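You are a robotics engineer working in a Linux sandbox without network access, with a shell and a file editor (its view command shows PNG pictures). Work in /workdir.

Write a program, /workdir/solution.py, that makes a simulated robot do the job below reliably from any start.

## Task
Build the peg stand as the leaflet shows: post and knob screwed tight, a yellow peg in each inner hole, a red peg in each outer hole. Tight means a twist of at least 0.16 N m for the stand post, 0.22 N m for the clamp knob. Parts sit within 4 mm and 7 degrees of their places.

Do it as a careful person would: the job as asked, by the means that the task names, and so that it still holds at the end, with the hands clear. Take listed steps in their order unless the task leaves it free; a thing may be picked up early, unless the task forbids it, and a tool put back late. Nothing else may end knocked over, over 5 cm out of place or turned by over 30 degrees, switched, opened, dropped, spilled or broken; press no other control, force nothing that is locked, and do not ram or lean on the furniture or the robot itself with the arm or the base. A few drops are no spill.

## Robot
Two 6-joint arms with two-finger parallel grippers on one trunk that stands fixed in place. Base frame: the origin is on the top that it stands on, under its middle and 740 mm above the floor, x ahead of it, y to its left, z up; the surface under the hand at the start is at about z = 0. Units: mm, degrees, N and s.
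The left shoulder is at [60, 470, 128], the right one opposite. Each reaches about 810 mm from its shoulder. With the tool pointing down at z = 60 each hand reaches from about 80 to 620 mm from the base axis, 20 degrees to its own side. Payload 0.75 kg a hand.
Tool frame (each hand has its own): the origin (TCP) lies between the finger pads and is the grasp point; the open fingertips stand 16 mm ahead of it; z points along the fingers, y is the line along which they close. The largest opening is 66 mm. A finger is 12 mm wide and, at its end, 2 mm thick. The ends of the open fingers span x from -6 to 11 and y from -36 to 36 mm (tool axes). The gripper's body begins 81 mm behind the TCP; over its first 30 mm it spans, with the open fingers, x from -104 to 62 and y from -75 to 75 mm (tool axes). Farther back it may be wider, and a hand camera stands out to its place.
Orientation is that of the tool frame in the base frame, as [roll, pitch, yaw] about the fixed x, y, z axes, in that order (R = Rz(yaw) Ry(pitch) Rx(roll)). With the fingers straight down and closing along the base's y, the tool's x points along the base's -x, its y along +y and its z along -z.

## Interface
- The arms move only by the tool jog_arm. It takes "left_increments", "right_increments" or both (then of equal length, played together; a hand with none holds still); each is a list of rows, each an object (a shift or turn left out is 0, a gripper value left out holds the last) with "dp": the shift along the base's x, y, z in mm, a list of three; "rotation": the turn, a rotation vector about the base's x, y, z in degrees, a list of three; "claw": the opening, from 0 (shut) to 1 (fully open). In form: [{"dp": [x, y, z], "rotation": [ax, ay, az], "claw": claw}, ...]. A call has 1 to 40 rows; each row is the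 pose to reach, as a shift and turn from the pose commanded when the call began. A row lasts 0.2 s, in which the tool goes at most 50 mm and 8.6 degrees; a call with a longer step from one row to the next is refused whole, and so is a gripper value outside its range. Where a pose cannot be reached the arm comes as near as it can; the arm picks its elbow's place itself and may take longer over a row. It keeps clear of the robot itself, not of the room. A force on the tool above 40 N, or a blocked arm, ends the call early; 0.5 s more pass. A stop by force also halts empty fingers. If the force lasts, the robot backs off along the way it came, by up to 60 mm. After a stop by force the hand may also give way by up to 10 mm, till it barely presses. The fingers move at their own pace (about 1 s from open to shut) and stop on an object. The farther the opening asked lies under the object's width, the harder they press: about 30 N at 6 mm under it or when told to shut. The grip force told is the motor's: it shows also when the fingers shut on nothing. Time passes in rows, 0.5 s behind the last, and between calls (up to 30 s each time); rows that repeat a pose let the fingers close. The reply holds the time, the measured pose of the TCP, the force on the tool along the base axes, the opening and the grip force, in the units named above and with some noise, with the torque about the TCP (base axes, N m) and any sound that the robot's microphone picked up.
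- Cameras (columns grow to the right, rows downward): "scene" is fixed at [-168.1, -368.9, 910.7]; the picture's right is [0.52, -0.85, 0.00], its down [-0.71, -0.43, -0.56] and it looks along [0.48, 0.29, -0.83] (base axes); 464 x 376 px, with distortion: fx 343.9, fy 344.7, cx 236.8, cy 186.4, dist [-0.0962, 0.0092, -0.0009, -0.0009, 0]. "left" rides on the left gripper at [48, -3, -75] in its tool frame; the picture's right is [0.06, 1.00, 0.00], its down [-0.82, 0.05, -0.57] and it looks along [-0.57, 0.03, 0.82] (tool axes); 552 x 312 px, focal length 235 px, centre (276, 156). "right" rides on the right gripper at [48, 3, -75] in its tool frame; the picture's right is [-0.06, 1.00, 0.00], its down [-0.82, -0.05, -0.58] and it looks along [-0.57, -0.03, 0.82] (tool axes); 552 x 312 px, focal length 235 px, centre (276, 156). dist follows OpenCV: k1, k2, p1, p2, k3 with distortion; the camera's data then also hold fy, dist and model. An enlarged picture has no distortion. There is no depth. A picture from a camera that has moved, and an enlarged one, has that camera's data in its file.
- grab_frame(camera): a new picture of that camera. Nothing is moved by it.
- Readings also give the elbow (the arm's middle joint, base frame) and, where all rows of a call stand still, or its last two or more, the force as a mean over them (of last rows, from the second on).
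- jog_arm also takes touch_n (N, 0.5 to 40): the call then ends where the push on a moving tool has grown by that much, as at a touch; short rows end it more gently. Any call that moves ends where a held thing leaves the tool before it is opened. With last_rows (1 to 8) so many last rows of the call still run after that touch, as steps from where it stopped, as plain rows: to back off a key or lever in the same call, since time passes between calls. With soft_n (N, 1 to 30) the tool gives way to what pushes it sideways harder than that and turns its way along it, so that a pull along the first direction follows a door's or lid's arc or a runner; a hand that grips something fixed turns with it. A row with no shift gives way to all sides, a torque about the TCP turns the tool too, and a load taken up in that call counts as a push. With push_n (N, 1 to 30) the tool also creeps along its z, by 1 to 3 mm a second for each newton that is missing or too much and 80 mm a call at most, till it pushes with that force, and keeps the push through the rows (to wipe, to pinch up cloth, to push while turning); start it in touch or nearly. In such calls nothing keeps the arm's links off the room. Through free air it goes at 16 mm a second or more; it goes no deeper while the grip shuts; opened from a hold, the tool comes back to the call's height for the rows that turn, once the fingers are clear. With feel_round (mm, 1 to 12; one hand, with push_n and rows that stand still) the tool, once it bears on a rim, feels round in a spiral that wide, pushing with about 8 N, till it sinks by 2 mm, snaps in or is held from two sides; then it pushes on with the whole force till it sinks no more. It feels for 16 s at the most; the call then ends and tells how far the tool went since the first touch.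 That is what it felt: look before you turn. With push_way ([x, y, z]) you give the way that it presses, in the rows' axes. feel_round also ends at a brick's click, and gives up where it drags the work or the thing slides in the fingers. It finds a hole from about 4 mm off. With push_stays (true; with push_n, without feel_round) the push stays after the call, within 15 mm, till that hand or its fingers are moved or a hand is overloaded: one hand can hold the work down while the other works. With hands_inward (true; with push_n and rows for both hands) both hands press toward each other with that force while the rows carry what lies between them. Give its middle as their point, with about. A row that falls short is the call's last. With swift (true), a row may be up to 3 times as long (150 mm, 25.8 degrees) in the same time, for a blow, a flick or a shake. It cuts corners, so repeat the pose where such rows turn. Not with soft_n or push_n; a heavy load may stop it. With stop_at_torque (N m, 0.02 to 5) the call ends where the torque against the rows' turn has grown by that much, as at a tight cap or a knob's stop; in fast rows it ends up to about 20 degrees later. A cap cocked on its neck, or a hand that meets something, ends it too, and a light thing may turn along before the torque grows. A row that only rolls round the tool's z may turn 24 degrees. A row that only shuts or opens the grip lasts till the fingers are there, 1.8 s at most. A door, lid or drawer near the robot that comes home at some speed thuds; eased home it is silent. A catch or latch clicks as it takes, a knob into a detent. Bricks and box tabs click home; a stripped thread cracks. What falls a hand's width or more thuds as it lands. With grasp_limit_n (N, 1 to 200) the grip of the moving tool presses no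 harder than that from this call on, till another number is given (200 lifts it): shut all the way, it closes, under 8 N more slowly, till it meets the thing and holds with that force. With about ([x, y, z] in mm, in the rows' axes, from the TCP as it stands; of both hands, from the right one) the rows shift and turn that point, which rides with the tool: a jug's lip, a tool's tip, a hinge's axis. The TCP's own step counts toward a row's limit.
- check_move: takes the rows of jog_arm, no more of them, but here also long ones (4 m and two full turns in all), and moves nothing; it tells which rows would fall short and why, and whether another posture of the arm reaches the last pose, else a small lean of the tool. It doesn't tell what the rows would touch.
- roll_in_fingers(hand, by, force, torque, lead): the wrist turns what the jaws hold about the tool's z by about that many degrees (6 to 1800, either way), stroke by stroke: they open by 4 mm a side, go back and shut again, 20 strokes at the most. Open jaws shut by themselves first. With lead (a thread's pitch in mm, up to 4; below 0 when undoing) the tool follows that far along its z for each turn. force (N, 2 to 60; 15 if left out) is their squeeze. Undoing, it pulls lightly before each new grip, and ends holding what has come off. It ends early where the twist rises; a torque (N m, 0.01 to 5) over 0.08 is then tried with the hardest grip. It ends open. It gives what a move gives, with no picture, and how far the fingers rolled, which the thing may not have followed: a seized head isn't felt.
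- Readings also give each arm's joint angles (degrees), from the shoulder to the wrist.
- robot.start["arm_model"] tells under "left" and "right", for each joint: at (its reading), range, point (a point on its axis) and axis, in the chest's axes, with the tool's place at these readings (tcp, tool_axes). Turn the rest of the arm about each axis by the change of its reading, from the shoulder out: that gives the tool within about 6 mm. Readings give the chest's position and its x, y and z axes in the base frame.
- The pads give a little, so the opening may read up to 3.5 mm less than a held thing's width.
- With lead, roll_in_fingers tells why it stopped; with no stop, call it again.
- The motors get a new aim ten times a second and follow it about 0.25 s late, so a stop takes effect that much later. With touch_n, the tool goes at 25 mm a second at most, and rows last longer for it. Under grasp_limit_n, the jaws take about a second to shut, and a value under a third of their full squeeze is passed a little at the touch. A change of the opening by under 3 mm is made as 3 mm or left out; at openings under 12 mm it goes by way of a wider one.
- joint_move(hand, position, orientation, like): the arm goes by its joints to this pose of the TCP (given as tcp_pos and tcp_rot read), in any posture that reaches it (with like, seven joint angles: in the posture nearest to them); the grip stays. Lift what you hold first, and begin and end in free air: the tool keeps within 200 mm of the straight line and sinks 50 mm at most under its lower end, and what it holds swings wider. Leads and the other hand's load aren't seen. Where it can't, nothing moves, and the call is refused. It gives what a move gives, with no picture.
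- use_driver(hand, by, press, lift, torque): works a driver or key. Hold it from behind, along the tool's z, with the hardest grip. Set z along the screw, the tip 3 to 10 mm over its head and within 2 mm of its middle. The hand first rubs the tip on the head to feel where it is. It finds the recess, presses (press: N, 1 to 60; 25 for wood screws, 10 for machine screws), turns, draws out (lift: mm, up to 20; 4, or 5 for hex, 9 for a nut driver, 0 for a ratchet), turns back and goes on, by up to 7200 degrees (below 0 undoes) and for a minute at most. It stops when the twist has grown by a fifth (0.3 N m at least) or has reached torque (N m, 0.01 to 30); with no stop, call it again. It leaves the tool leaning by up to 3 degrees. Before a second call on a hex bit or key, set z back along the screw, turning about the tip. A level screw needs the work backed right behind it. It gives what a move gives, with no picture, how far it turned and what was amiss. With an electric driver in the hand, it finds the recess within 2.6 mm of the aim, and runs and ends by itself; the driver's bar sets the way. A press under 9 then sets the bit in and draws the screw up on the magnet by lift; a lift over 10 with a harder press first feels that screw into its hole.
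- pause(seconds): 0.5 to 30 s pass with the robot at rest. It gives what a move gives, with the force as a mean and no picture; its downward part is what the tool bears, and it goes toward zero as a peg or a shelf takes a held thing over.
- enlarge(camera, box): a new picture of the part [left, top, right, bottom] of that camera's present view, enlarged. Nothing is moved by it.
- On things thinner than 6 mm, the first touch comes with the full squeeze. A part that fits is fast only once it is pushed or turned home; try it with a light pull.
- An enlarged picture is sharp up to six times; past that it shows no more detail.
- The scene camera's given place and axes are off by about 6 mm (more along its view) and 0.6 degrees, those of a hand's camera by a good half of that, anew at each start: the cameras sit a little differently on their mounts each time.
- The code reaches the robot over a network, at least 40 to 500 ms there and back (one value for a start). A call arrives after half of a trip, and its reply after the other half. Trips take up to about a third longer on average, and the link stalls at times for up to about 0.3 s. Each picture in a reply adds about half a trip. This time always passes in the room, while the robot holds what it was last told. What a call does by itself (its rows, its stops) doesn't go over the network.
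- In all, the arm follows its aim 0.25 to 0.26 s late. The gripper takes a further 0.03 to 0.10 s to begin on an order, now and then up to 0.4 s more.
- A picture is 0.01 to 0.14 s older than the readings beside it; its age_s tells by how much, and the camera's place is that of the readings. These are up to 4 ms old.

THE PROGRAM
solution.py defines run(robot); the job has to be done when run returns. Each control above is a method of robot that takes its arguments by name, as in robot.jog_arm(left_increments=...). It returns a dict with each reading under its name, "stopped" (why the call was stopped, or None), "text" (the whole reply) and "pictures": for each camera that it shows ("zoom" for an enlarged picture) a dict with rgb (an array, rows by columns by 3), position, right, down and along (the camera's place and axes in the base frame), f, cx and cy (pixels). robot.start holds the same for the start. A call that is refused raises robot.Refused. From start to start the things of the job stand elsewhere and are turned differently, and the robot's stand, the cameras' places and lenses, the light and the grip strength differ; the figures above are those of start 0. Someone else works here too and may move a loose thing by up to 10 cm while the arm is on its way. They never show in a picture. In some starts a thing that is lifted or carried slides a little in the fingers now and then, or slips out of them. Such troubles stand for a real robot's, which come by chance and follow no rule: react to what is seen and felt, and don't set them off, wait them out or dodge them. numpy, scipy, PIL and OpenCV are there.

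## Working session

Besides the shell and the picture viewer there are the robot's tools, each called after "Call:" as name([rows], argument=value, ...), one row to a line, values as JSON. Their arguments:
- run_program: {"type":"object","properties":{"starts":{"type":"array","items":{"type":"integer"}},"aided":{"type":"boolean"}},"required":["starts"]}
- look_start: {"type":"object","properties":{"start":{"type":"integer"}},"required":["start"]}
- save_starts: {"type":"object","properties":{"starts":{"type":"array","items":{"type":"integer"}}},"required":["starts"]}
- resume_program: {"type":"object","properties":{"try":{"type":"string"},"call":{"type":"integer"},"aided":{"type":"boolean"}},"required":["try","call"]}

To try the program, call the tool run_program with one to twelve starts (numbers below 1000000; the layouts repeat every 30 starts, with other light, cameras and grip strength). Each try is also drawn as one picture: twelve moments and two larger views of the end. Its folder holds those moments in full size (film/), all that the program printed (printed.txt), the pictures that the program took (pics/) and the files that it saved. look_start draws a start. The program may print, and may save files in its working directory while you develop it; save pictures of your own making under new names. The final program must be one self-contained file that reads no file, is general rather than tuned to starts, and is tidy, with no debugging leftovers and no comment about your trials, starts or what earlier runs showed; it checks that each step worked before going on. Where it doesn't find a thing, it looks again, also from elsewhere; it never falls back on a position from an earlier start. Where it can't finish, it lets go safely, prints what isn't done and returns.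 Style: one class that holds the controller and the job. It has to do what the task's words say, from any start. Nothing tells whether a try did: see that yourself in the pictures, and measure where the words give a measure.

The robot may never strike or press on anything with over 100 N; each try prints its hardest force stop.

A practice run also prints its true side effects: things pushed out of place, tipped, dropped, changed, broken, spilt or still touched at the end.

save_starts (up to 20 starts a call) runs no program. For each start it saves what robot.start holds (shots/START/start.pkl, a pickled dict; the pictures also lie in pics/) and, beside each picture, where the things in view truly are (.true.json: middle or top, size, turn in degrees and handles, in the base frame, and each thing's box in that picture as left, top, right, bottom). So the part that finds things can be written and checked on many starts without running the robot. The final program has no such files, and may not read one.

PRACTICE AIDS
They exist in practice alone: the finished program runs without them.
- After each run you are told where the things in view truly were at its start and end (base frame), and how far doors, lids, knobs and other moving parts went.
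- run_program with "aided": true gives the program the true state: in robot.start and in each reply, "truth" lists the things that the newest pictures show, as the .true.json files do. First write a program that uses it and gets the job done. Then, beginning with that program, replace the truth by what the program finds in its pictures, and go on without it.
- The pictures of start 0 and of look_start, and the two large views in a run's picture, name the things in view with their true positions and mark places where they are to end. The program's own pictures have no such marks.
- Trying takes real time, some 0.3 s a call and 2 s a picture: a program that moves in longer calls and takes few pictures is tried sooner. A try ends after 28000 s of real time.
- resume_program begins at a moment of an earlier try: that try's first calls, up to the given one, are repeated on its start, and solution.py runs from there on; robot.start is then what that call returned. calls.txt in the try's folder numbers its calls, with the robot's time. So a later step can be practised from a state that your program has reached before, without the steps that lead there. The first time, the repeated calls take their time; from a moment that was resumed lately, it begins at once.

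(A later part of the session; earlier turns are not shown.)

View /workdir/v/m2.png

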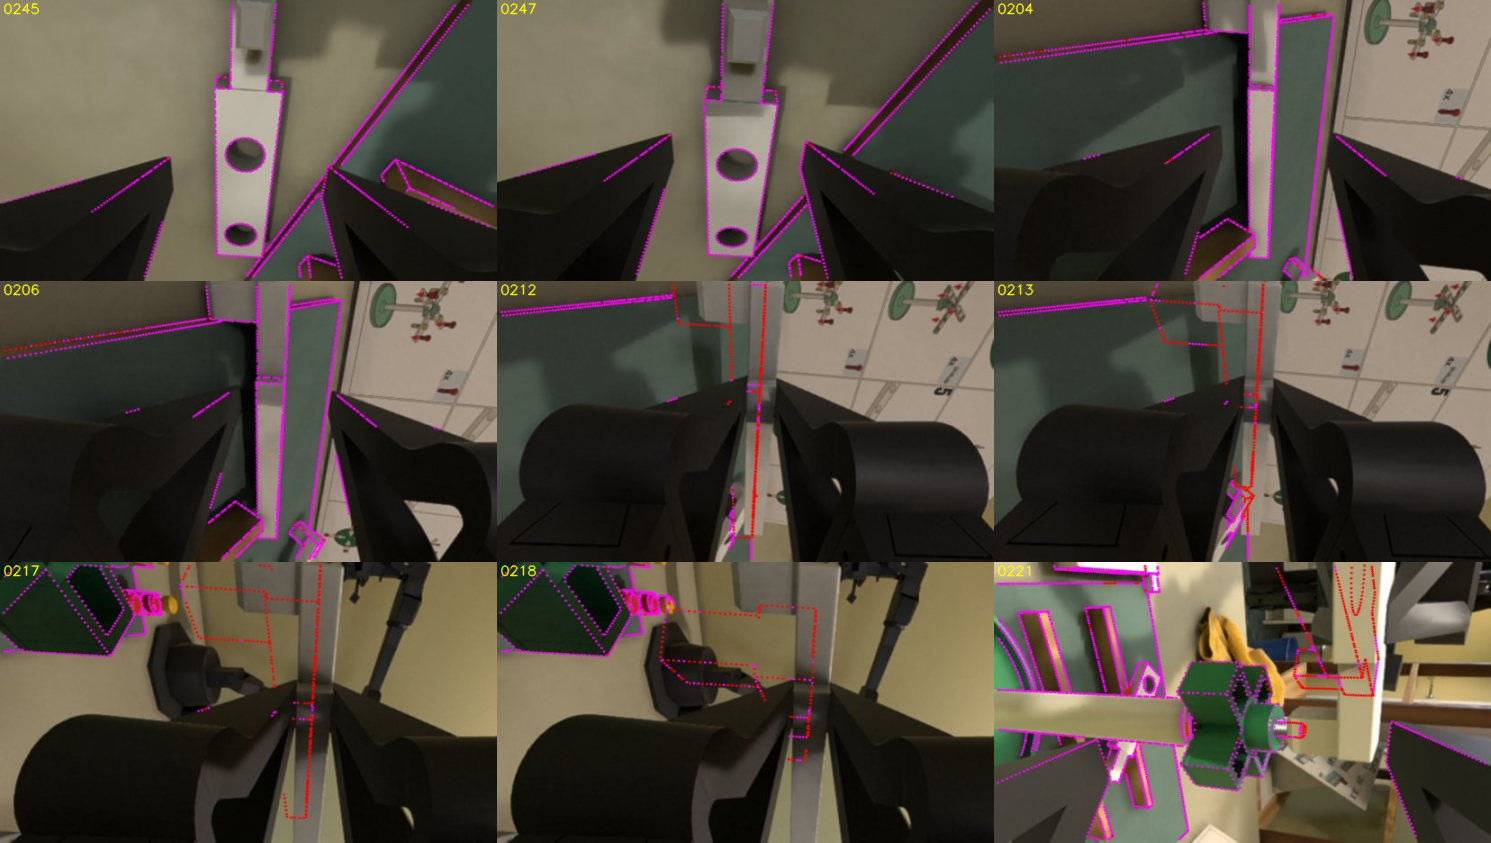

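```bash
cd /workdir && wc -l src/* && cat src/f_grasp.py src/i_plan.py
```

```text
   127 src/a_geo.py
   190 src/b_shape.py
   145 src/c_vision.py
   151 src/d_kin.py
   187 src/e_world.py
   177 src/f_find.py
    82 src/f_grasp.py
   328 src/g_job.py
    86 src/h_job.py
   154 src/i_plan.py
   246 src/j_hand.py
   232 src/k_stand.py
  2105 total


# ---------------------------------------------------------------- grasps and seats

ROUND = spin(Z, np.arange(0, 360, 15) * DEG)
ALIKE = {**dict.fromkeys(SHAPES, ROUND), "hub": np.array(QUARTERS), "arm": np.eye(4)[None]}  # turns that change nothing
LOOKALIKES = {"arm": spin(X, np.array([math.pi]), -6 * Z), "red": ROUND[2:12:2], "yellow": ROUND[2:12:2]}
# Where the pads may close: the point between them, the line along which they close, the width there, and a cost
# for putting the part in when it is held there.
PEG_HOLDS = [((0, 0, 67), Y, 25, 0)]
HOLDS = {"post": [((0, 0, z), Y, 22, abs(z - 105) / 60) for z in (75, 105, 135)],
         "hub": [((0, 0, 13), Y, 58, 0), ((-21, 0, 13), Y, 17, 0.8)],
         "knob": [((0, 0, 14), Y, 31.8, 0), ((0, 0, 2), Y, 48.4, 3)],
         "arm": [((45, 0, -6), Y, 27, 0), ((89, 0, -6), Y, 27, 2.5), ((43, 0, -6), Z, 11.3, 0.5), ((89, 0, -6), Z, 11.3, 2.5)],
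         "red": PEG_HOLDS, "yellow": PEG_HOLDS}
GOOD_ENOUGH, TOO_DEAR = 5.5, 14.0  # costs of a move: up to which it is made with one grasp, and at all
BACK, RISE = 55.0, 60.0  # how far the hand stands off before it grasps, and how far it lifts


def seat(on, places, depth, play, pivot, rest=0.0, gap=0.0, tip=(0, 0, 0), aim=0.7):
    """How a part fits on another. Its tip, aimed that closely, sinks by depth; it is let go from a gap and rests
    that much above its place until it is screwed down; and it has some play about a pivot."""
    return Record(on=on, places=places, depth=depth, play=spread(*play), pivot=np.array(pivot, float), rest=rest,
                  gap=gap, tip=np.array(tip, float), aim=aim)


SEATS = {"post": seat("foot", [pose(26.3 * Z)], 8.7, (0.3, (0.8, 0.8, 0)), 5 * Z, rest=5.0),
         "hub": seat("post", [pose(200 * Z)], 46.0, ((0.8, 0.8, 0.3), (0.7, 0.7, 4)), 0 * Z, gap=4.0),
         "arm": seat("hub", [Q @ pose([12.15, 0, 34]) for Q in QUARTERS], 18.0, ((0.4, 0.4, 0.8), (1.2, 2.5, 1.2)),
                     (6.5, 0, -20), tip=(6.5, 0, -29.6)),
         "knob": seat("post", [pose(234 * Z)], 4.3, (0.7, (2, 2, 0)), 0 * Z, rest=7.7),
         **{colour: seat("arm", [pose([x, 0, -61.7])], 61.4, (0.5, (1.5, 1.5, 4)), 61 * Z, gap=22.0, aim=1.0)
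            for colour, x in (("yellow", 63), ("red", 115))}}
# What is screwed: the twist it needs (N m), the height of the TCP on it, its width there, its pitch, the most strokes.
SCREWS = {"post": Record(twist=0.16, height=208.0, width=32.0, pitch=1.25, strokes=9),
          "knob": Record(twist=0.22, height=23.0, width=31.8, pitch=1.0, strokes=15)}


@functools.lru_cache(maxsize=None)
def grasps(kind):
    """The tool's poses in a part's frame at which the hand holds it and touches it nowhere else."""
    found, points = [], SHAPES[kind].skin
    for (centre, across, width, lever), side, depth in itertools.product(HOLDS[kind], (1, -1), (7, 11, 13.5)):
        hand = gripper(width + 3.6)
        for angle in np.arange(-170 if kind in ("arm", "hub") and centre[0] else 0, 181, 10) * DEG:
            way = hinge(across, -angle) @ np.cross(across, X)
            T = pose(centre - depth * way, np.c_[np.cross(side * across, way), side * across, way])
            inside = carry(inverse(T), points)
            if clearance(hand.ends.planes, inside).min() > 1.3 and clearance(hand.bulk.planes, inside).min() > 5:
                found.append(Record(T=T, width=width, opening=float(np.clip(width + 16, 36, 66)), lever=lever,
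                                    cost=((depth - 7) / 5) ** 2, tilt=abs(angle), askew=np.eye(4)))
    return found


@functools.lru_cache(maxsize=None)
def loose_grasps(kind):
    """The grasps, and more with the hand leaning sideways, so that the part turns as the fingers close."""
    leans = [spin(X, angle * DEG, 7 * Z) for angle in (-14, 14)]
    return grasps(kind) + [Record(**{**vars(hold), "T": hold.T @ S, "askew": S, "cost": hold.cost + 4})
                           for hold in grasps(kind) for S in leans]


@functools.lru_cache(maxsize=None)
def lying(kind):
    """The poses over the mat's middle in which a part can be put down."""
    model, found = SHAPES[kind], []
    for R, level, period in RESTS[kind] + [(LYING, 0, 360)] * (kind == "hub"):
        if level < 50 and not (kind == "arm" and 0.3 < abs(R[2, 1]) < 0.9):
            T = lay_down(model, pose(R=R) @ pose(-model.middle), [])
            found += list(spin(Z, np.arange(0, period, 30) * DEG) @ T)
    return np.array(found)


def cheapest_hold(own, steps, limit=TOO_DEAR):
    """The cost and first stance of the best hold, each with its own cost, for all of the steps (see stances)."""
    bound, found = own + sum(step.bound for step in steps), None
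    for (k,) in cheapest(bound, 200):
        if bound[k] > limit - 0.3:
            break
        if all(step.best(k) for step in steps) and own[k] + sum(step.best(k).cost for step in steps) < limit:
            limit, found = own[k] + sum(step.best(k).cost for step in steps), steps[0].best(k)
    return limit, found

    # ------------------------------------------------------------ planning

    def stances(self, hand, name, frames, holds, rise, extra=0.0, least=LEAST_ROOM):
        """How well a hand holds a part that is at any of the frames, with room to rise and to back off.

        Gives a lower bound on the cost of each hold, and a function that gives a hold's best free stance or None."""
        tools = frames @ np.array([hold.T for hold in holds])[:, None]
        extremes = np.swapaxes(inverse(self.mat) @ tools @ HAND_EXTREMES.T, -1, -2)
        above = (extremes[..., 2] > ground(extremes)).all(-1)
        q = np.full((3, *above.shape, 2, 6), np.nan)
        q[:, above] = reach(self.arms[hand], np.array([tools[above], shifted(tools[above], rise * Z), tools[above] @ pose(-BACK * Z)]))
        cost = awkwardness(q).mean(0) + np.nan_to_num(np.abs(q - q[0]).max((0, -1)) / (40 * DEG)) ** 4 + np.reshape(extra, (-1, 1))
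        obstacles = functools.cache(lambda: self.obstacles(hand, (name, other_hand(hand))))

        @functools.cache
        def best(k):
            found = None
            for frame, wrist in cheapest(np.where(cost[k] < TOO_DEAR, cost[k], np.inf), 16 if len(holds) > 1 else 120):
                if found and cost[k, frame, wrist] > found.cost - 0.3:
                    break
                at, risen, backed = q[:, k, frame, wrist]
                room = TRAVEL_ROOM
                for posture in (at, backed, risen):
                    if room > least:
                        room = min(room, self.room(hand, posture, obstacles(), holds[k].opening, nimble=LEAST_ROOM - 1))
                total = cost[k, frame, wrist] + max(0, LEAST_ROOM + 3 - room) / 2
                if room > least and (not found or total < found.cost):
                    found = Record(cost=total, hand=hand, hold=holds[k], frame=frames[frame], risen=risen, backed=backed)
            return found

        return Record(bound=cost.min((1, 2)), best=best)

    def sockets(self, kind):
        """The free places for a kind of part: the part that carries each, and its pose on that part."""
        taken = [(socket.on, socket.index) for name, socket in self.seated.items() if PARTS[name] == kind]
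        return [Record(on=on, index=i, T=T) for on in ("foot", *self.seated) if PARTS[on] == SEATS[kind].on
                for i, T in enumerate(SEATS[kind].places) if (on, i) not in taken]

    def insertions(self, hand, name, socket, holds, least=LEAST_ROOM):
        kind, extra = PARTS[name], 0.0
        frames = self.at(socket.on) @ socket.T @ pose((SEATS[kind].rest + SEATS[kind].gap) * Z)
        frames = frames @ (ALIKE[kind] if kind == "arm" else ROUND)
        if kind == "hub":
            extra = (wrap(np.arctan2(frames[:, 1, 0], frames[:, 0, 0]) - HUB_TURN
                          - bearing(SHOULDER["left"] - frames[0, :3, 3]), 90 * DEG) / (15 * DEG)) ** 2
        return self.stances(hand, name, frames, holds, SEATS[kind].depth - SEATS[kind].gap + HOVER, extra, least)

    def pickups(self, hand, name, holds, least=LEAST_ROOM):
        corners = carry(self.at(name, "mat"), self.parts[name].model.corners)
        frame = shifted(self.at(name), max(0, (ground(corners) - corners[:, 2]).max()) * Z)
        return self.stances(hand, name, frame @ ALIKE[PARTS[name]], holds, RISE, least=least)

    def next_pick(self, kind):
        """Shares the loose parts of a kind out among the free places, and plans the hardest of these moves.

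        Gives the part, its place, and the stance for picking it up, or None where it needs a change of grip."""
        names, sockets = [name for name in PARTS if PARTS[name] == kind and name not in self.seated], self.sockets(kind)
        names = [name for name in names if self.parts[name].parent != "mat"] or names
        cost, stances = np.full((len(names), len(sockets)), 2 * TOO_DEAR), {}
        own = np.array([hold.cost + hold.lever for hold in grasps(kind)])
        for hand in HANDS:
            insertions = [self.insertions(hand, names[0], socket, grasps(kind)) for socket in sockets]
            for i, name in enumerate(names):
                pickups = self.pickups(hand, name, grasps(kind))
                for j, insertion in enumerate(insertions):
                    total, stance = cheapest_hold(own, [pickups, insertion], min(GOOD_ENOUGH, cost[i, j]))
                    if stance:
                        cost[i, j], stances[i, j] = total, stance
        i, j = max(zip(*linear_sum_assignment(cost)), key=lambda pair: cost[pair])
        return names[i], sockets[j], stances.get((i, j))

    def any_pick(self, name):
        """A stance for picking a part up that is to change its place or its grip."""
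        holds = loose_grasps(PARTS[name])
        own = np.array([hold.cost - hold.lever / 2 + hold.tilt + 1.5 for hold in holds])
        for least in (LEAST_ROOM, 4, 1):
            stance = min((cheapest_hold(own, [self.pickups(hand, name, holds, least)]) for hand in HANDS), key=lambda found: found[0])[1]
            if stance:
                return stance
        raise Trouble(f"cannot get hold of the {name}")

    def held(self, hand):
        """The present hold of a hand, as the only one of a list."""
        return [Record(**{**vars(self.arms[hand].hold), "T": self.at(hand, self.arms[hand].held)})]

    def setdowns(self, hand):
        """Stances, the best first, in which a hand can put its part down, clear of other things and of the foot's way."""
        name = self.arms[hand].held
        model, alike = self.parts[name].model, ALIKE[PARTS[name]]
        stops = [self.at("foot", "mat")[:3, 3], *(self.site(*side) for side in SIDES["knob" in self.tight:])]
        track = np.vstack([np.linspace(a, b, 10) for a, b in zip(stops, stops[1:])])
        points = np.vstack([carry(inverse(self.mat), self.obstacles(hand, (other_hand(hand),)).points),
                            *(ring(r, 0, r // 2, spot) for spot in track for r in (30, 60, 90))])
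        frames = (pose(SHELF + np.outer(ground(SHELF) - MAT_TOP, Z))[:, None] @ lying(PARTS[name])).reshape(-1, 4, 4)
        outlines = np.einsum("nij,kj->nki", frames[:, :2, :3], model.skin[::1 + len(model.skin) // 80]) + frames[:, None, :2, 3]
        gaps = cKDTree(points[:, :2]).query(outlines, distance_upper_bound=35)[0].min(1).clip(0, 35)
        beyond = (np.abs(outlines) - MAT_SIZE).max(2)
        free = (gaps > 14) & ((beyond.max(1) < 0) | (beyond.min(1) > 30))
        frames, crowding = self.mat @ frames[free], (35 - gaps[free]) / 10 + 4 * (beyond.min(1) > 0)[free]
        past = distance_to_way(carry(self.mat, stops[1]), SHOULDER[hand], frames[:, :3, 3])
        crowding += 4 * (1 - past / 230).clip(0)
        cost = awkwardness(reach(self.arms[hand], frames[:, None] @ alike[::2] @ self.held(hand)[0].T)).min((1, 2))
        for (i,) in cheapest(cost + crowding + 2 * self.random.random(len(cost)), 400):
            for drop in (0, 5):
                stance = self.stances(hand, name, shifted(frames[i], drop * Z) @ alike, self.held(hand), RISE,
                                      crowding[i] + drop, LEAST_ROOM - 2).best(0)
                if stance:
                    stance.frame, stance.drop = shifted(stance.frame, -drop * Z), drop
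                    yield stance
                    break

    def offers(self, hand):
        """Postures, the best first, in which a hand holds its part out to the other, with the part's pose."""
        arm, obstacles, load = self.arms[hand], self.obstacles(hand, (other_hand(hand),)), self.load(hand)
        tools = np.array([pose(np.tile(point, (len(ATTITUDES), 1)), ATTITUDES) for point in MEETING_POINTS])
        q = reach(arm, tools)
        cost = awkwardness(q) + 2 * self.random.random(q.shape[:-1])
        for index in cheapest(cost, 600):
            if self.room(hand, q[index], obstacles, load=load) >= TRAVEL_ROOM:
                yield Record(cost=awkwardness(q[index]), q=q[index], frame=tools[index[:2]] @ load[1])

    def change_of_grip(self, giver):
        """Plans how a held part gets into a grasp that can put it in, by way of the mat or of the other hand.

        Gives where the giver takes it and the stance in which it is taken again."""
        name = self.arms[giver].held
        kind, options = PARTS[name], []
        setdowns = list(itertools.islice(self.setdowns(giver), 40))
        for hand in HANDS:
            insertions = [self.insertions(hand, name, socket, grasps(kind)) for socket in self.sockets(kind)]
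            worth = []
            for k, hold in enumerate(grasps(kind)):
                fitting = [insertion.best(k).cost for insertion in insertions if insertion.bound[k] < 3 and insertion.best(k)]
                worth.append(hold.cost + (hold.lever + min(fitting) if fitting else 6 + hold.tilt))
            routes = [(setdowns, grasps(kind), np.array(worth), ALIKE[kind], RISE)]
            if hand != giver:
                giving = carry(self.at(giver, name), gripper_skin(self.arms[giver].hold.opening))
                holds = [(Record(**{**vars(grasps(kind)[k]), "T": S @ grasps(kind)[k].T}), worth[k])
                         for k in np.argsort(worth)[:150] for S in ALIKE[kind][::1 + len(ALIKE[kind]) // 8]]
                holds = list(itertools.islice(((hold, cost) for hold, cost in holds if clearance(
                    gripper(hold.opening).body.planes, carry(inverse(hold.T), giving)).min() > 10), 60))
                routes.append((list(itertools.islice(self.offers(giver), 150)), [hold for hold, _ in holds],
                               np.array([cost + 1 for _, cost in holds]), ALIKE[kind][:1], 0.0))
            for stops, holds, own, alike, rise in routes:
                if stops and holds:
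                    frames = (np.array([stop.frame for stop in stops])[:, None] @ alike[::1 + len(alike) // 16]).reshape(-1, 4, 4)
                    each = len(frames) // len(stops)
                    cost, stance = cheapest_hold(own, [self.stances(hand, name, frames, holds, rise, np.repeat([s.cost for s in stops], each))])
                    if stance:
                        options.append((cost, stops[np.abs(frames - stance.frame).sum((1, 2)).argmin() // each], stance))
        if not options:
            raise Trouble(f"no way to change the grip on the {name}")
        return min(options, key=lambda option: option[0])[1:]
```

```bash
cd /workdir && cat src/j_hand.py
```

```text
    # ------------------------------------------------------------ handling the parts

    def lose(self, name):
        """Forgets where a part is, so that it is sought again."""
        self.lost[name] = carry(self.at(name, "mat"), self.parts[name].model.middle)[:2]
        for other in self.family(name):
            del self.parts[other]
            self.seated.pop(other, None)
            self.tight.discard(other)
        for arm in self.arms.values():
            arm.held = None if arm.held == name else arm.held
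        raise Trouble(f"the {name} is not where it was")

    def lookalikes(self, name):
        """The other poses in which a part would look nearly as it does now."""
        return self.parts[name].T @ LOOKALIKES.get(PARTS[name], ROUND[:0])

    def check_hold(self, hand):
        """Makes sure that the hand still has its part, and sees how that lies between the fingers."""
        arm = self.arms[hand]
        name = arm.held
        if arm.opening < 6:
            self.lose(name)
        loosen(self.world, name, spread((2.5, 0.2, 2.5), (1, 3, 1)), self.at(hand))
        if self.look(hand, name)[name] < FITS:
            loosen(self.world, name, spread((5, 0.5, 5), (3, 4, 3)), self.at(hand))
            self.look(hand, name, spin(Y, np.array([-24, -16, -8, 8, 16, 24]) * DEG, 8 * Z) @ self.parts[name].T)

    def grip(self, hand, name, width, force=200):
        """Shuts the fingers on a part, and makes sure that they stop at its width."""
        before = self.arms[hand].opening
        self.set_jaws(hand, 0, force)
        if not -4.5 < self.arms[hand].opening - width < 2.5:
            self.set_jaws(hand, before)
            loosen(self.world, name, spread(3, 3))
            raise Trouble(f"the {name} is not rightly between the fingers")

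    def pick(self, name, stance):
        """Takes a part from where it lies, or out of the other hand."""
        hand, hold, part = stance.hand, stance.hold, self.parts[name]
        arm, giver = self.arms[hand], part.parent if part.parent in HANDS else None
        if not giver:
            self.park(other_hand(hand))
        self.set_jaws(hand, hold.opening)
        self.travel(hand, stance.backed)
        grasp = inverse(self.at(name)) @ stance.frame @ hold.T if not giver else hold.T
        planned = self.at(name) @ grasp
        for back, sd in ((20, spread((5, 5, 1.5), (2, 2, 5))), (0, spread(1, 0.5))):
            loosen(self.world, name, sd)
            if self.look(hand, name, self.lookalikes(name) if back else ())[name] < FITS and not giver:
                self.lose(name)
            distance, angle = gap_between(planned, self.at(name) @ grasp)
            if distance > 10 or angle > 10 * DEG:
                raise Trouble(f"the {name} lies otherwise than planned")
            self.glide(hand, self.at(name) @ grasp @ pose(-back * Z), pace=8 if back else 4)
        self.settle(hand, self.at(name) @ grasp, 1.6, 2)
        self.grip(hand, name, hold.width)
        if giver:
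            self.let_go(giver, hand)
        put(self.world, name, hand, hold.askew @ inverse(grasp), np.zeros(6))
        arm.held, arm.hold = name, hold
        if giver:
            self.park(giver)
        else:
            self.glide(hand, shifted(self.at(hand), RISE * Z), pace=8)
        loosen(self.world, name, spread((1.5, 0.3, 1.5), 1.5), self.at(hand))
        self.check_hold(hand)

    def let_go(self, hand, parent):
        """Leaves the held part on another frame and backs off."""
        arm = self.arms[hand]
        hand_over(self.world, arm.held, parent)
        arm.held = None
        self.set_jaws(hand, arm.hold.opening)
        self.glide(hand, self.at(hand) @ pose(-BACK * Z), pace=9)

    def put_down(self, stance):
        """Lays the held part on the mat."""
        hand, name = stance.hand, self.arms[stance.hand].held
        self.park(other_hand(hand))
        self.travel(hand, stance.risen)
        self.check_hold(hand)
        for height, pace in ((10, 10), (-0.5, 2.5)):
            self.glide(hand, shifted(stance.frame, (height + stance.drop) * Z) @ self.at(hand, name), pace, push=0 * Z)
        self.let_go(hand, "mat")
        put(self.world, name, "mat", inverse(self.mat) @ stance.frame, spread(2, 2))

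    def regrip(self, giver):
        name = self.arms[giver].held
        stop, stance = self.change_of_grip(giver)
        if hasattr(stop, "q"):
            self.park(other_hand(giver))
            self.travel(giver, stop.q)
            self.check_hold(giver)
        else:
            self.put_down(stop)
        self.pick(name, stance)

    def steady(self, moved=1.0):
        """Starts the estimate of the stand, which may have moved, afresh from the way in which its parts must sit."""
        foot = self.parts["foot"]
        loosen(self.world, "foot", spread((moved, moved, moved / 6), (moved / 6, moved / 6, 0)))
        if ground(1.1 * foot.T[:3, 3]):
            foot.T = pose([*foot.T[:2, 3], MAT_TOP], hinge(Z, bearing(foot.T[:3, 0])))
            reset(self.world, slice(foot.at.start + 2, foot.at.stop), spread(0.2, (0.1, 0.1, 0))[2:])
        for name in self.seated:
            seat = SEATS[PARTS[name]]
            put(self.world, name, self.seated[name].on, self.place(name), np.zeros(6))
            loosen(self.world, name, seat.play, self.at(name) @ pose(seat.pivot))

    def place(self, name):
        """The pose on its carrier that a seated part should have, turned about its axis as it is."""
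        kind, socket = PARTS[name], self.seated[name]
        if kind == "arm":
            return socket.T @ spin(Y, (0 if "knob" in self.tight else 3) * DEG, SEATS[kind].pivot)
        rest = 0 if name in self.tight else SEATS[kind].rest
        return socket.T @ pose(rest * Z, hinge(Z, bearing(self.parts[name].T[:3, 0])))

    def watch(self, hand, point, avoid=()):
        """Brings a hand to where it sees a point of the stand from the side, and not along ways to avoid."""
        def wish(ways):
            level = unit(ways * [1, 1, 0])
            return ((np.arcsin(-ways[:, 2]) - 20 * DEG) / (14 * DEG)) ** 2 + sum(3 * (level @ way) ** 4 for way in avoid)

        self.set_jaws(hand, 66)
        self.travel(hand, self.viewpoint(hand, point + np.array([[0, 0, 2], [0, 0, 12], [0, 0, 24]]), (175, 220), wish))
        return unit((point - self.at(hand + " camera")[:3, 3]) * [1, 1, 0])

    def see_stand(self, hand, point, name=None):
        """Looks at the stand round a point; the hub may have turned, and so may the named part."""
        fits = self.match(self.picture(hand, [point], 60), name, self.lookalikes(name) if name else ())
        if "hub" in self.seated and "knob" not in self.tight and fits.get("hub", 1) < FITS:
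            self.steady()
            turns = self.parts["hub"].T @ spin(Z, np.array([-40, -30, -20, -10, 10, 20, 30, 40]) * DEG)
            fits = self.match(self.picture(hand, [point], 110), "hub", turns)
        return fits

    def insert(self, stance, socket):
        """Puts the held part in its place under the other hand's eye, lets go, and sees that it sits."""
        hand, helper, name = stance.hand, other_hand(stance.hand), self.arms[stance.hand].held
        seat = SEATS[PARTS[name]]

        def rest():
            turned = 0 if PARTS[name] == "arm" else bearing(self.at(name, socket.on)[:3, 0])
            return self.at(socket.on) @ socket.T @ pose(seat.rest * Z, hinge(Z, turned))

        def tool(height):
            return rest() @ pose(height * Z) @ self.at(hand, name)

        def offset():
            T = inverse(rest()) @ self.at(name)
            return carry(T, seat.tip) - seat.tip, norm(turn_vector(T))

        def mouth():
            return carry(rest(), seat.tip + seat.depth * Z)

        def measure(shift, turned=None):
            if self.arms[hand].opening < 6:
                self.lose(name)
            loosen(self.world, name, spread((shift, 0.1, shift), (shift / 2, 1.5 * shift, shift / 2)), self.at(hand))
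            fits = self.see_stand(helper, mouth(), turned)
            if offset()[1] > 30 * DEG:
                raise Trouble(f"the {name} lies otherwise in the hand than planned")
            return min(fits[name], fits[socket.on]) > FITS

        def aim():
            for height in (9, 6, 3.5, 12, 6, 3.5, 12, 6, 3.5):
                self.glide(hand, tool(seat.depth + height), pace=4)
                miss, angle = offset()
                if height < 7 and norm(miss[:2]) < seat.aim and angle < 1.5 * DEG:
                    break

        def sink(height, spare):
            for lower in (0, 2):
                way = offset()[0][2] - height + lower
                goal = tool(height) if way > 20 else shifted(self.at(hand), -way * rest()[:3, 2])
                self.glide(hand, goal, pace=4 if way > 20 else 2.5, push=0 * Z)
                loosen(self.world, "foot", spread(0.7, (0.2, 0.2, 0.5)))
                loosen(self.world, socket.on, spread(0.2, 1.5 if socket.on == "hub" else 0.2))
                measure(1)
                if offset()[0][2] < height + spare:
                    return True
            return False

        self.park(helper)
        self.travel(hand, stance.risen)
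        avoid = [unit(np.cross(Z, self.at(hand)[:3, 1]))]
        for attempt in range(6):
            self.steady()
            self.check_hold(hand)
            if attempt % 2 == 0:
                avoid = [self.watch(helper, mouth(), avoid)]
            if measure(1, name):
                self.glide(hand, tool(seat.depth + 12), pace=4)
                self.match(self.picture(hand, [mouth()], 50))
                measure(0.3)
                aim()
                if (seat.depth < 10 or sink(0.9 * seat.depth - 5.5, 3)) and sink(seat.gap or -1.5, 3.5 + seat.gap / 4):
                    break
                self.glide(hand, shifted(self.at(hand), (seat.depth + 14 - offset()[0][2]) * Z), pace=5)
        else:
            raise Trouble(f"the {name} does not go in")
        self.let_go(hand, socket.on)
        self.seated[name] = socket
        self.check_seat(helper, name)

    def check_seat(self, hand, name):
        """Sees that a part sits in its place, if need be from other sides; else it counts as loose again."""
        seat, avoid = SEATS[PARTS[name]], []
        for side in range(3):
            self.steady(2)
            loosen(self.world, name, spread((1, 1, 4), (2, 2, 0)))
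            point = carry(self.at(name), seat.pivot)
            if side:
                avoid.append(unit((point - self.at(hand + " camera")[:3, 3]) * [1, 1, 0]))
                self.watch(hand, point, avoid)
            seen = self.see_stand(hand, point, name)[name] > FITS
            error = inverse(self.place(name)) @ self.parts[name].T
            miss = carry(error, seat.pivot) - seat.pivot
            if seen and miss[2] < 3 and norm(miss) < 6 and angle_between(error[:3, 2], Z) < 6.5 * DEG:
                return
        if not seen:
            self.lose(name)
        if name in self.tight:
            self.tight.discard(name)
        else:
            del self.seated[name]
        raise Trouble(f"the {name} does not sit in its place")

    def fit_part(self, kind):
        """Brings one more part of a kind into its place."""
        hand, wanted = next((hand for hand in HANDS if self.arms[hand].held), None), None
        if not hand:
            name, wanted, stance = self.next_pick(kind)
            self.pick(name, stance or self.any_pick(name))
        for _ in range(5):
            hand = next(hand for hand in HANDS if self.arms[hand].held)
            options = [(self.insertions(hand, self.arms[hand].held, socket, self.held(hand), LEAST_ROOM - 2).best(0), socket)
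                       for socket in self.sockets(kind)]
            options = [(stance.cost - 3 * (wanted is not None and (socket.on, socket.index) == (wanted.on, wanted.index)), stance, socket)
                       for stance, socket in options if stance and stance.cost < GOOD_ENOUGH + 2]
            if options:
                return self.insert(*min(options, key=lambda option: option[0])[1:])
            self.regrip(hand)
        raise Trouble(f"no grasp puts the {kind} in its place")
```

```bash
cd /workdir && cat src/k_stand.py
```

```text
    # ------------------------------------------------------------ the foot and the screws

    def approach_foot(self, hands, tools, opening, extra):
        """Brings a hand before the best of the tool's poses (in the foot's frame), each with an extra cost for that hand.

        Gives the hand and that pose."""
        tools, hold = self.at("foot") @ tools, Record(T=pose(), opening=opening)
        stances = [self.stances(hand, None, tools, [hold], 25.0, extra(hand, tools)).best(0) for hand in hands]
        stance = min(filter(None, stances), key=lambda stance: stance.cost, default=None)
        if not stance:
            raise Trouble("no hand can get at the foot")
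        tool = inverse(self.at("foot")) @ stance.frame
        self.park(other_hand(stance.hand))
        self.set_jaws(stance.hand, 66)
        self.travel(stance.hand, stance.backed)
        self.see_foot(stance.hand, 4)
        self.set_jaws(stance.hand, opening)
        return stance.hand, tool

    def hold_foot(self, hand):
        """Presses the foot down on the mat with shut fingers."""
        axes = pointing(*np.mgrid[0:360:15, 25:56:10].reshape(2, -1) * DEG)
        toward = bearing(carry(inverse(self.at("foot")), SHOULDER[hand]))
        tools = np.concatenate([pose(tip - axes @ FINGERTIP, axes) for tip in hinge(Z, toward + np.array([-30, 0, 30]) * DEG) @ [55, 0, 20]])
        tool = self.approach_foot([hand], tools, 3, lambda _, tools: 3 * tools[:, 2, 2] ** 2)[1]
        self.glide(hand, shifted(self.at("foot") @ tool, 3 * Z), pace=8)
        self.press(hand, 10)

    def press(self, hand, way):
        self.glide(hand, shifted(self.at(hand), -way * Z), pace=2.5, push=-20 * Z)

    def see_foot(self, hand, moved):
        self.steady(moved)
        if self.look(hand, "foot", shifted(self.parts["foot"].T, ring(2 * moved, 0, 5)))["foot"] < FITS:
            self.lose_foot()

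    def lose_foot(self):
        """Seeks the foot anew, with all that stands on it."""
        stand = {name: self.parts.pop(name) for name in self.family("foot")}
        seated, self.seated, before = self.seated, {}, where(self.world, "foot", "mat")
        self.floor, self.side = 330.0 if seated else 0.0, None
        try:
            self.seek("foot", before[:2, 3])
            self.parts["foot"].T = self.parts["foot"].T @ spin(Z, bearing(before[:3, 0]) - bearing(self.parts["foot"].T[:3, 0]))
        finally:
            self.parts, self.seated, self.floor = {**stand, **self.parts}, seated, 0.0
        raise Trouble("the foot was not where it had been")

    def in_the_way(self, sites):
        """For each loose part, whether the foot would meet it on its way to each of the sites (in the mat's frame)."""
        here, meets = self.at("foot", "mat")[:3, 3], {}
        for name in self.parts.keys() - self.family("foot"):
            points = carry(self.at(name, "mat"), self.parts[name].model.skin[::4])
            distances = distance_to_way(points, here, sites[:, None]).min(1)
            meets[name] = distances < min(FOOT_RADIUS + 8, distance_to_way(points, here, here).min() - 1)
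        return meets

    def site(self, hand, distance):
        """The place on the mat to which the foot should go to be within a distance of a shoulder."""
        here = self.at("foot", "mat")[:3, 3]
        sites = np.array([(x, y, MAT_TOP) for x in range(-120, -39, 8) for y in range(-76, 109, 4)])
        own, other = (np.linalg.norm((carry(self.mat, sites) - SHOULDER[h])[:, :2], axis=1) for h in (hand, other_hand(hand)))
        cost = ((own - distance).clip(0) / 10) ** 2 + other / 200 + np.linalg.norm(sites - here, axis=1) / 300
        return sites[np.argmin(cost + ((-85 - sites[:, 0]).clip(0) / 30) ** 2 + 0.6 * sum(self.in_the_way(sites).values()))]

    def stands_near(self, hand, distance):
        here, goal = self.at("foot", "mat")[:3, 3], self.site(hand, distance)
        near = norm((self.at("foot")[:3, 3] - SHOULDER[hand])[:2]) < distance + 10 and here[0] > -130
        return near or norm((goal - here)[:2]) < 10

    def slide_stand(self, side, distance):
        """Clears the way, and draws the foot, by its stud or by the post, to within a distance of a shoulder."""
        site = self.site(side, distance)
        for name, meets in sorted(self.in_the_way(site[None]).items()):
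            if meets[0]:
                stance = self.any_pick(name)
                self.pick(name, stance)
                return self.put_aside(stance.hand)
        way = (carry(self.mat, site) - self.at("foot")[:3, 3]) * [1, 1, 0]
        width, height, tilts = (22, 62, (52, 58, 64, 70)) if "post" in self.seated else (7.2, 37, (0, 15, 30))
        tools = np.concatenate([ROUND @ pose(height * Z, pointing(0, tilt * DEG, roll)) @ pose(-8 * Z)
                                for tilt in tilts for roll in (0, math.pi)])
        hand, tool = self.approach_foot(HANDS, tools, width + 22, lambda hand, tools: awkwardness(
            reach(self.arms[hand], shifted(tools, way))).min(-1) + 0.5 * (tools[:, :3, 0] @ unit(way)) ** 2)
        self.glide(hand, self.at("foot") @ tool @ pose(-20 * Z), pace=8)
        self.see_foot(hand, 1)
        self.glide(hand, self.at("foot") @ tool, pace=4)
        self.settle(hand, self.at("foot") @ tool, 1.6, 2)
        self.grip(hand, "foot", width)
        end, pull = shifted(self.at(hand), way + 2 * Z), 3 * unit(way)
        for _ in range(4):
            self.glide(hand, end, pace=7, push=pull + 4 * Z)
            short = (end - self.at(hand))[:3, 3] * [1, 1, 0]
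            pull = pull * (pull @ short > 0) + 0.2 * short
            if norm(short) < 6:
                break
        self.glide(hand, self.at(hand))
        put(self.world, "foot", "mat", self.at(hand, "mat") @ inverse(tool), spread(3, (1, 1, 0)))
        self.set_jaws(hand, 66)
        self.glide(hand, self.at(hand) @ pose(-BACK * Z), pace=9)
        hand_over(self.world, "foot", None)
        self.see_mat(8)
        hand_over(self.world, "foot", "mat")
        self.see_foot(hand, 4)

    def put_aside(self, hand):
        stance = next(self.setdowns(hand), None)
        if stance is None:
            raise Trouble(f"no room to put the {self.arms[hand].held} down")
        self.put_down(stance)

    def twist(self, hand):
        """The torque (N m) that the tool exerts about its own axis, less the last joint's friction."""
        return abs(self.arms[hand].torque @ self.arms[hand].told[:3, 2]) - ROLL_FRICTION

    def over_head(self, hand, name, above):
        """The tool's pose, rolled as it is, along a screw's axis and so far above its head."""
        R = self.at(hand)[:3, :3]
        return pose(carry(self.at(name), (SCREWS[name].height + above) * Z), shortest_turn(R[:, 2], -self.at("foot")[:3, 2]) @ R)

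    def stroke(self, hand, name):
        """Takes a screw's head lightly and turns it once as far as the wrist goes; tells whether it is tight."""
        arm, spec = self.arms[hand], SCREWS[name]
        loosen(self.world, name, spread(0.5, (0.3, 0.3, 0)))
        self.look(hand, name)
        self.settle(hand, self.over_head(hand, name, 0), 0.9, 3)
        self.grip(hand, name, spec.width, 12)
        start = arm.q[5]
        snug = self.roll(hand, STROKE / 2 - start, 12 * DEG, push=-3 * Z, stop_at_torque=0.12)["stopped"]
        self.parts[name].T = self.parts[name].T @ pose((start - arm.q[5]) / (2 * math.pi) * spec.pitch * Z)
        if not snug:
            return False
        self.press(other_hand(hand), 2)
        self.set_jaws(hand, 0)
        twists = [0.0]
        while max(twists) < 1.5 * spec.twist and len(twists) < 12 and arm.q[5] < 163 * DEG:
            self.roll(hand, 6 * DEG, 2 * DEG, push=-3 * Z)
            twists.append(self.twist(hand))
        return max(twists) > (1.5 if len(twists) < 12 else 1.2) * spec.twist

    def screw(self, name):
        """Screws a part down from above, stroke by stroke, while the other hand holds the foot."""
        hand, helper, wide = "left", "right", SCREWS[name].width + 14
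        self.hold_foot(helper)
        try:
            self.set_jaws(hand, wide)
            self.steady()
            centre = carry(self.at(name), (SCREWS[name].height + 50) * Z)
            leaning = pose(centre, pointing(bearing(centre - SHOULDER[hand]), np.arange(0, 25, 8) * DEG))
            start = next((q for q in reach(self.arms[hand], leaning)[:, 0] if awkwardness(q) < 2), None)
            if start is None:
                raise Trouble(f"the {name} is out of reach")
            self.travel(hand, np.r_[start[:5], -STROKE / 2])
            self.look(hand, name)
            self.glide(hand, self.over_head(hand, name, 20))
            for _ in range(SCREWS[name].strokes):
                if self.stroke(hand, name):
                    self.tight.add(name)
                    break
                self.set_jaws(hand, wide)
                self.roll(hand, -STROKE / 2 - self.arms[hand].q[5], 22 * DEG)
        finally:
            self.set_jaws(hand, wide)
            self.glide(hand, shifted(self.at(hand), 25 * Z), pace=6)
            self.glide(helper, shifted(self.at(helper), 20 * Z), pace=6)
            self.glide(helper, self.at(helper) @ pose(-35 * Z))
        self.park(hand)
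        self.watch(helper, carry(self.at(name), SEATS[name].pivot))
        self.check_seat(helper, name)
        if name not in self.tight:
            del self.seated[name]
            raise Trouble(f"the {name} does not get tight")

    # ------------------------------------------------------------ the job

    def next_step(self):
        """The first thing that is still to be done, in the leaflet's order, as a function; or None."""
        for name in PARTS:
            if name not in self.parts:
                return functools.partial(self.seek, name, self.lost.get(name, (0, 0)))
        holding = next((hand for hand in HANDS if self.arms[hand].held), None)
        for kind in SEATS:
            loose = any(PARTS[name] == kind and name not in self.seated for name in PARTS)
            if not loose and (kind not in SCREWS or kind in self.tight):
                continue
            if holding:
                fitting = PARTS[self.arms[holding].held] == kind
                return functools.partial(self.fit_part, kind) if fitting else functools.partial(self.put_aside, holding)
            side = SIDES[SEATS[kind].on == "arm"]
            if side != self.side and not self.stands_near(*side):
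                return functools.partial(self.slide_stand, *side)
            self.side = side
            return functools.partial(self.fit_part if loose else self.screw, kind)
        return None

    def recover(self):
        """Takes the hands out of close quarters after a step has failed."""
        for hand, arm in self.arms.items():
            if arm.held:
                self.set_jaws(hand, 0)
                if arm.opening < 6:
                    with contextlib.suppress(Trouble):
                        self.lose(arm.held)
            if self.room(hand, arm.q, self.obstacles(hand), load=self.load(hand)) < 12:
                with contextlib.suppress(Trouble):
                    self.glide(hand, shifted(self.at(hand), 30 * Z) if arm.held else self.at(hand) @ pose(-40 * Z), pace=8)
        self.see_mat(3)

    def work(self):
        """Does step after step, and gives up only after many of them have failed."""
        failures, step = 0, self.survey
        while step and failures < MOST_FAILURES:
            try:
                step()
            except (Trouble, self.robot.Refused) as trouble:
                print(f"Trying again: {trouble}.")
                failures += 1
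                self.recover()
            step = self.next_step()
        for hand in HANDS:
            with contextlib.suppress(Trouble, self.robot.Refused):
                if self.arms[hand].held:
                    self.put_aside(hand)
                self.park(hand)
        undone = [f"{name} not in its place" for name in PARTS if name != "foot" and name not in self.seated]
        undone += [f"{name} not tight" for name in SCREWS if name not in self.tight]
        print("Not done: " + ", ".join(undone) if undone else "The peg stand is built.")


def run(robot):
    PegStand(robot).work()
```

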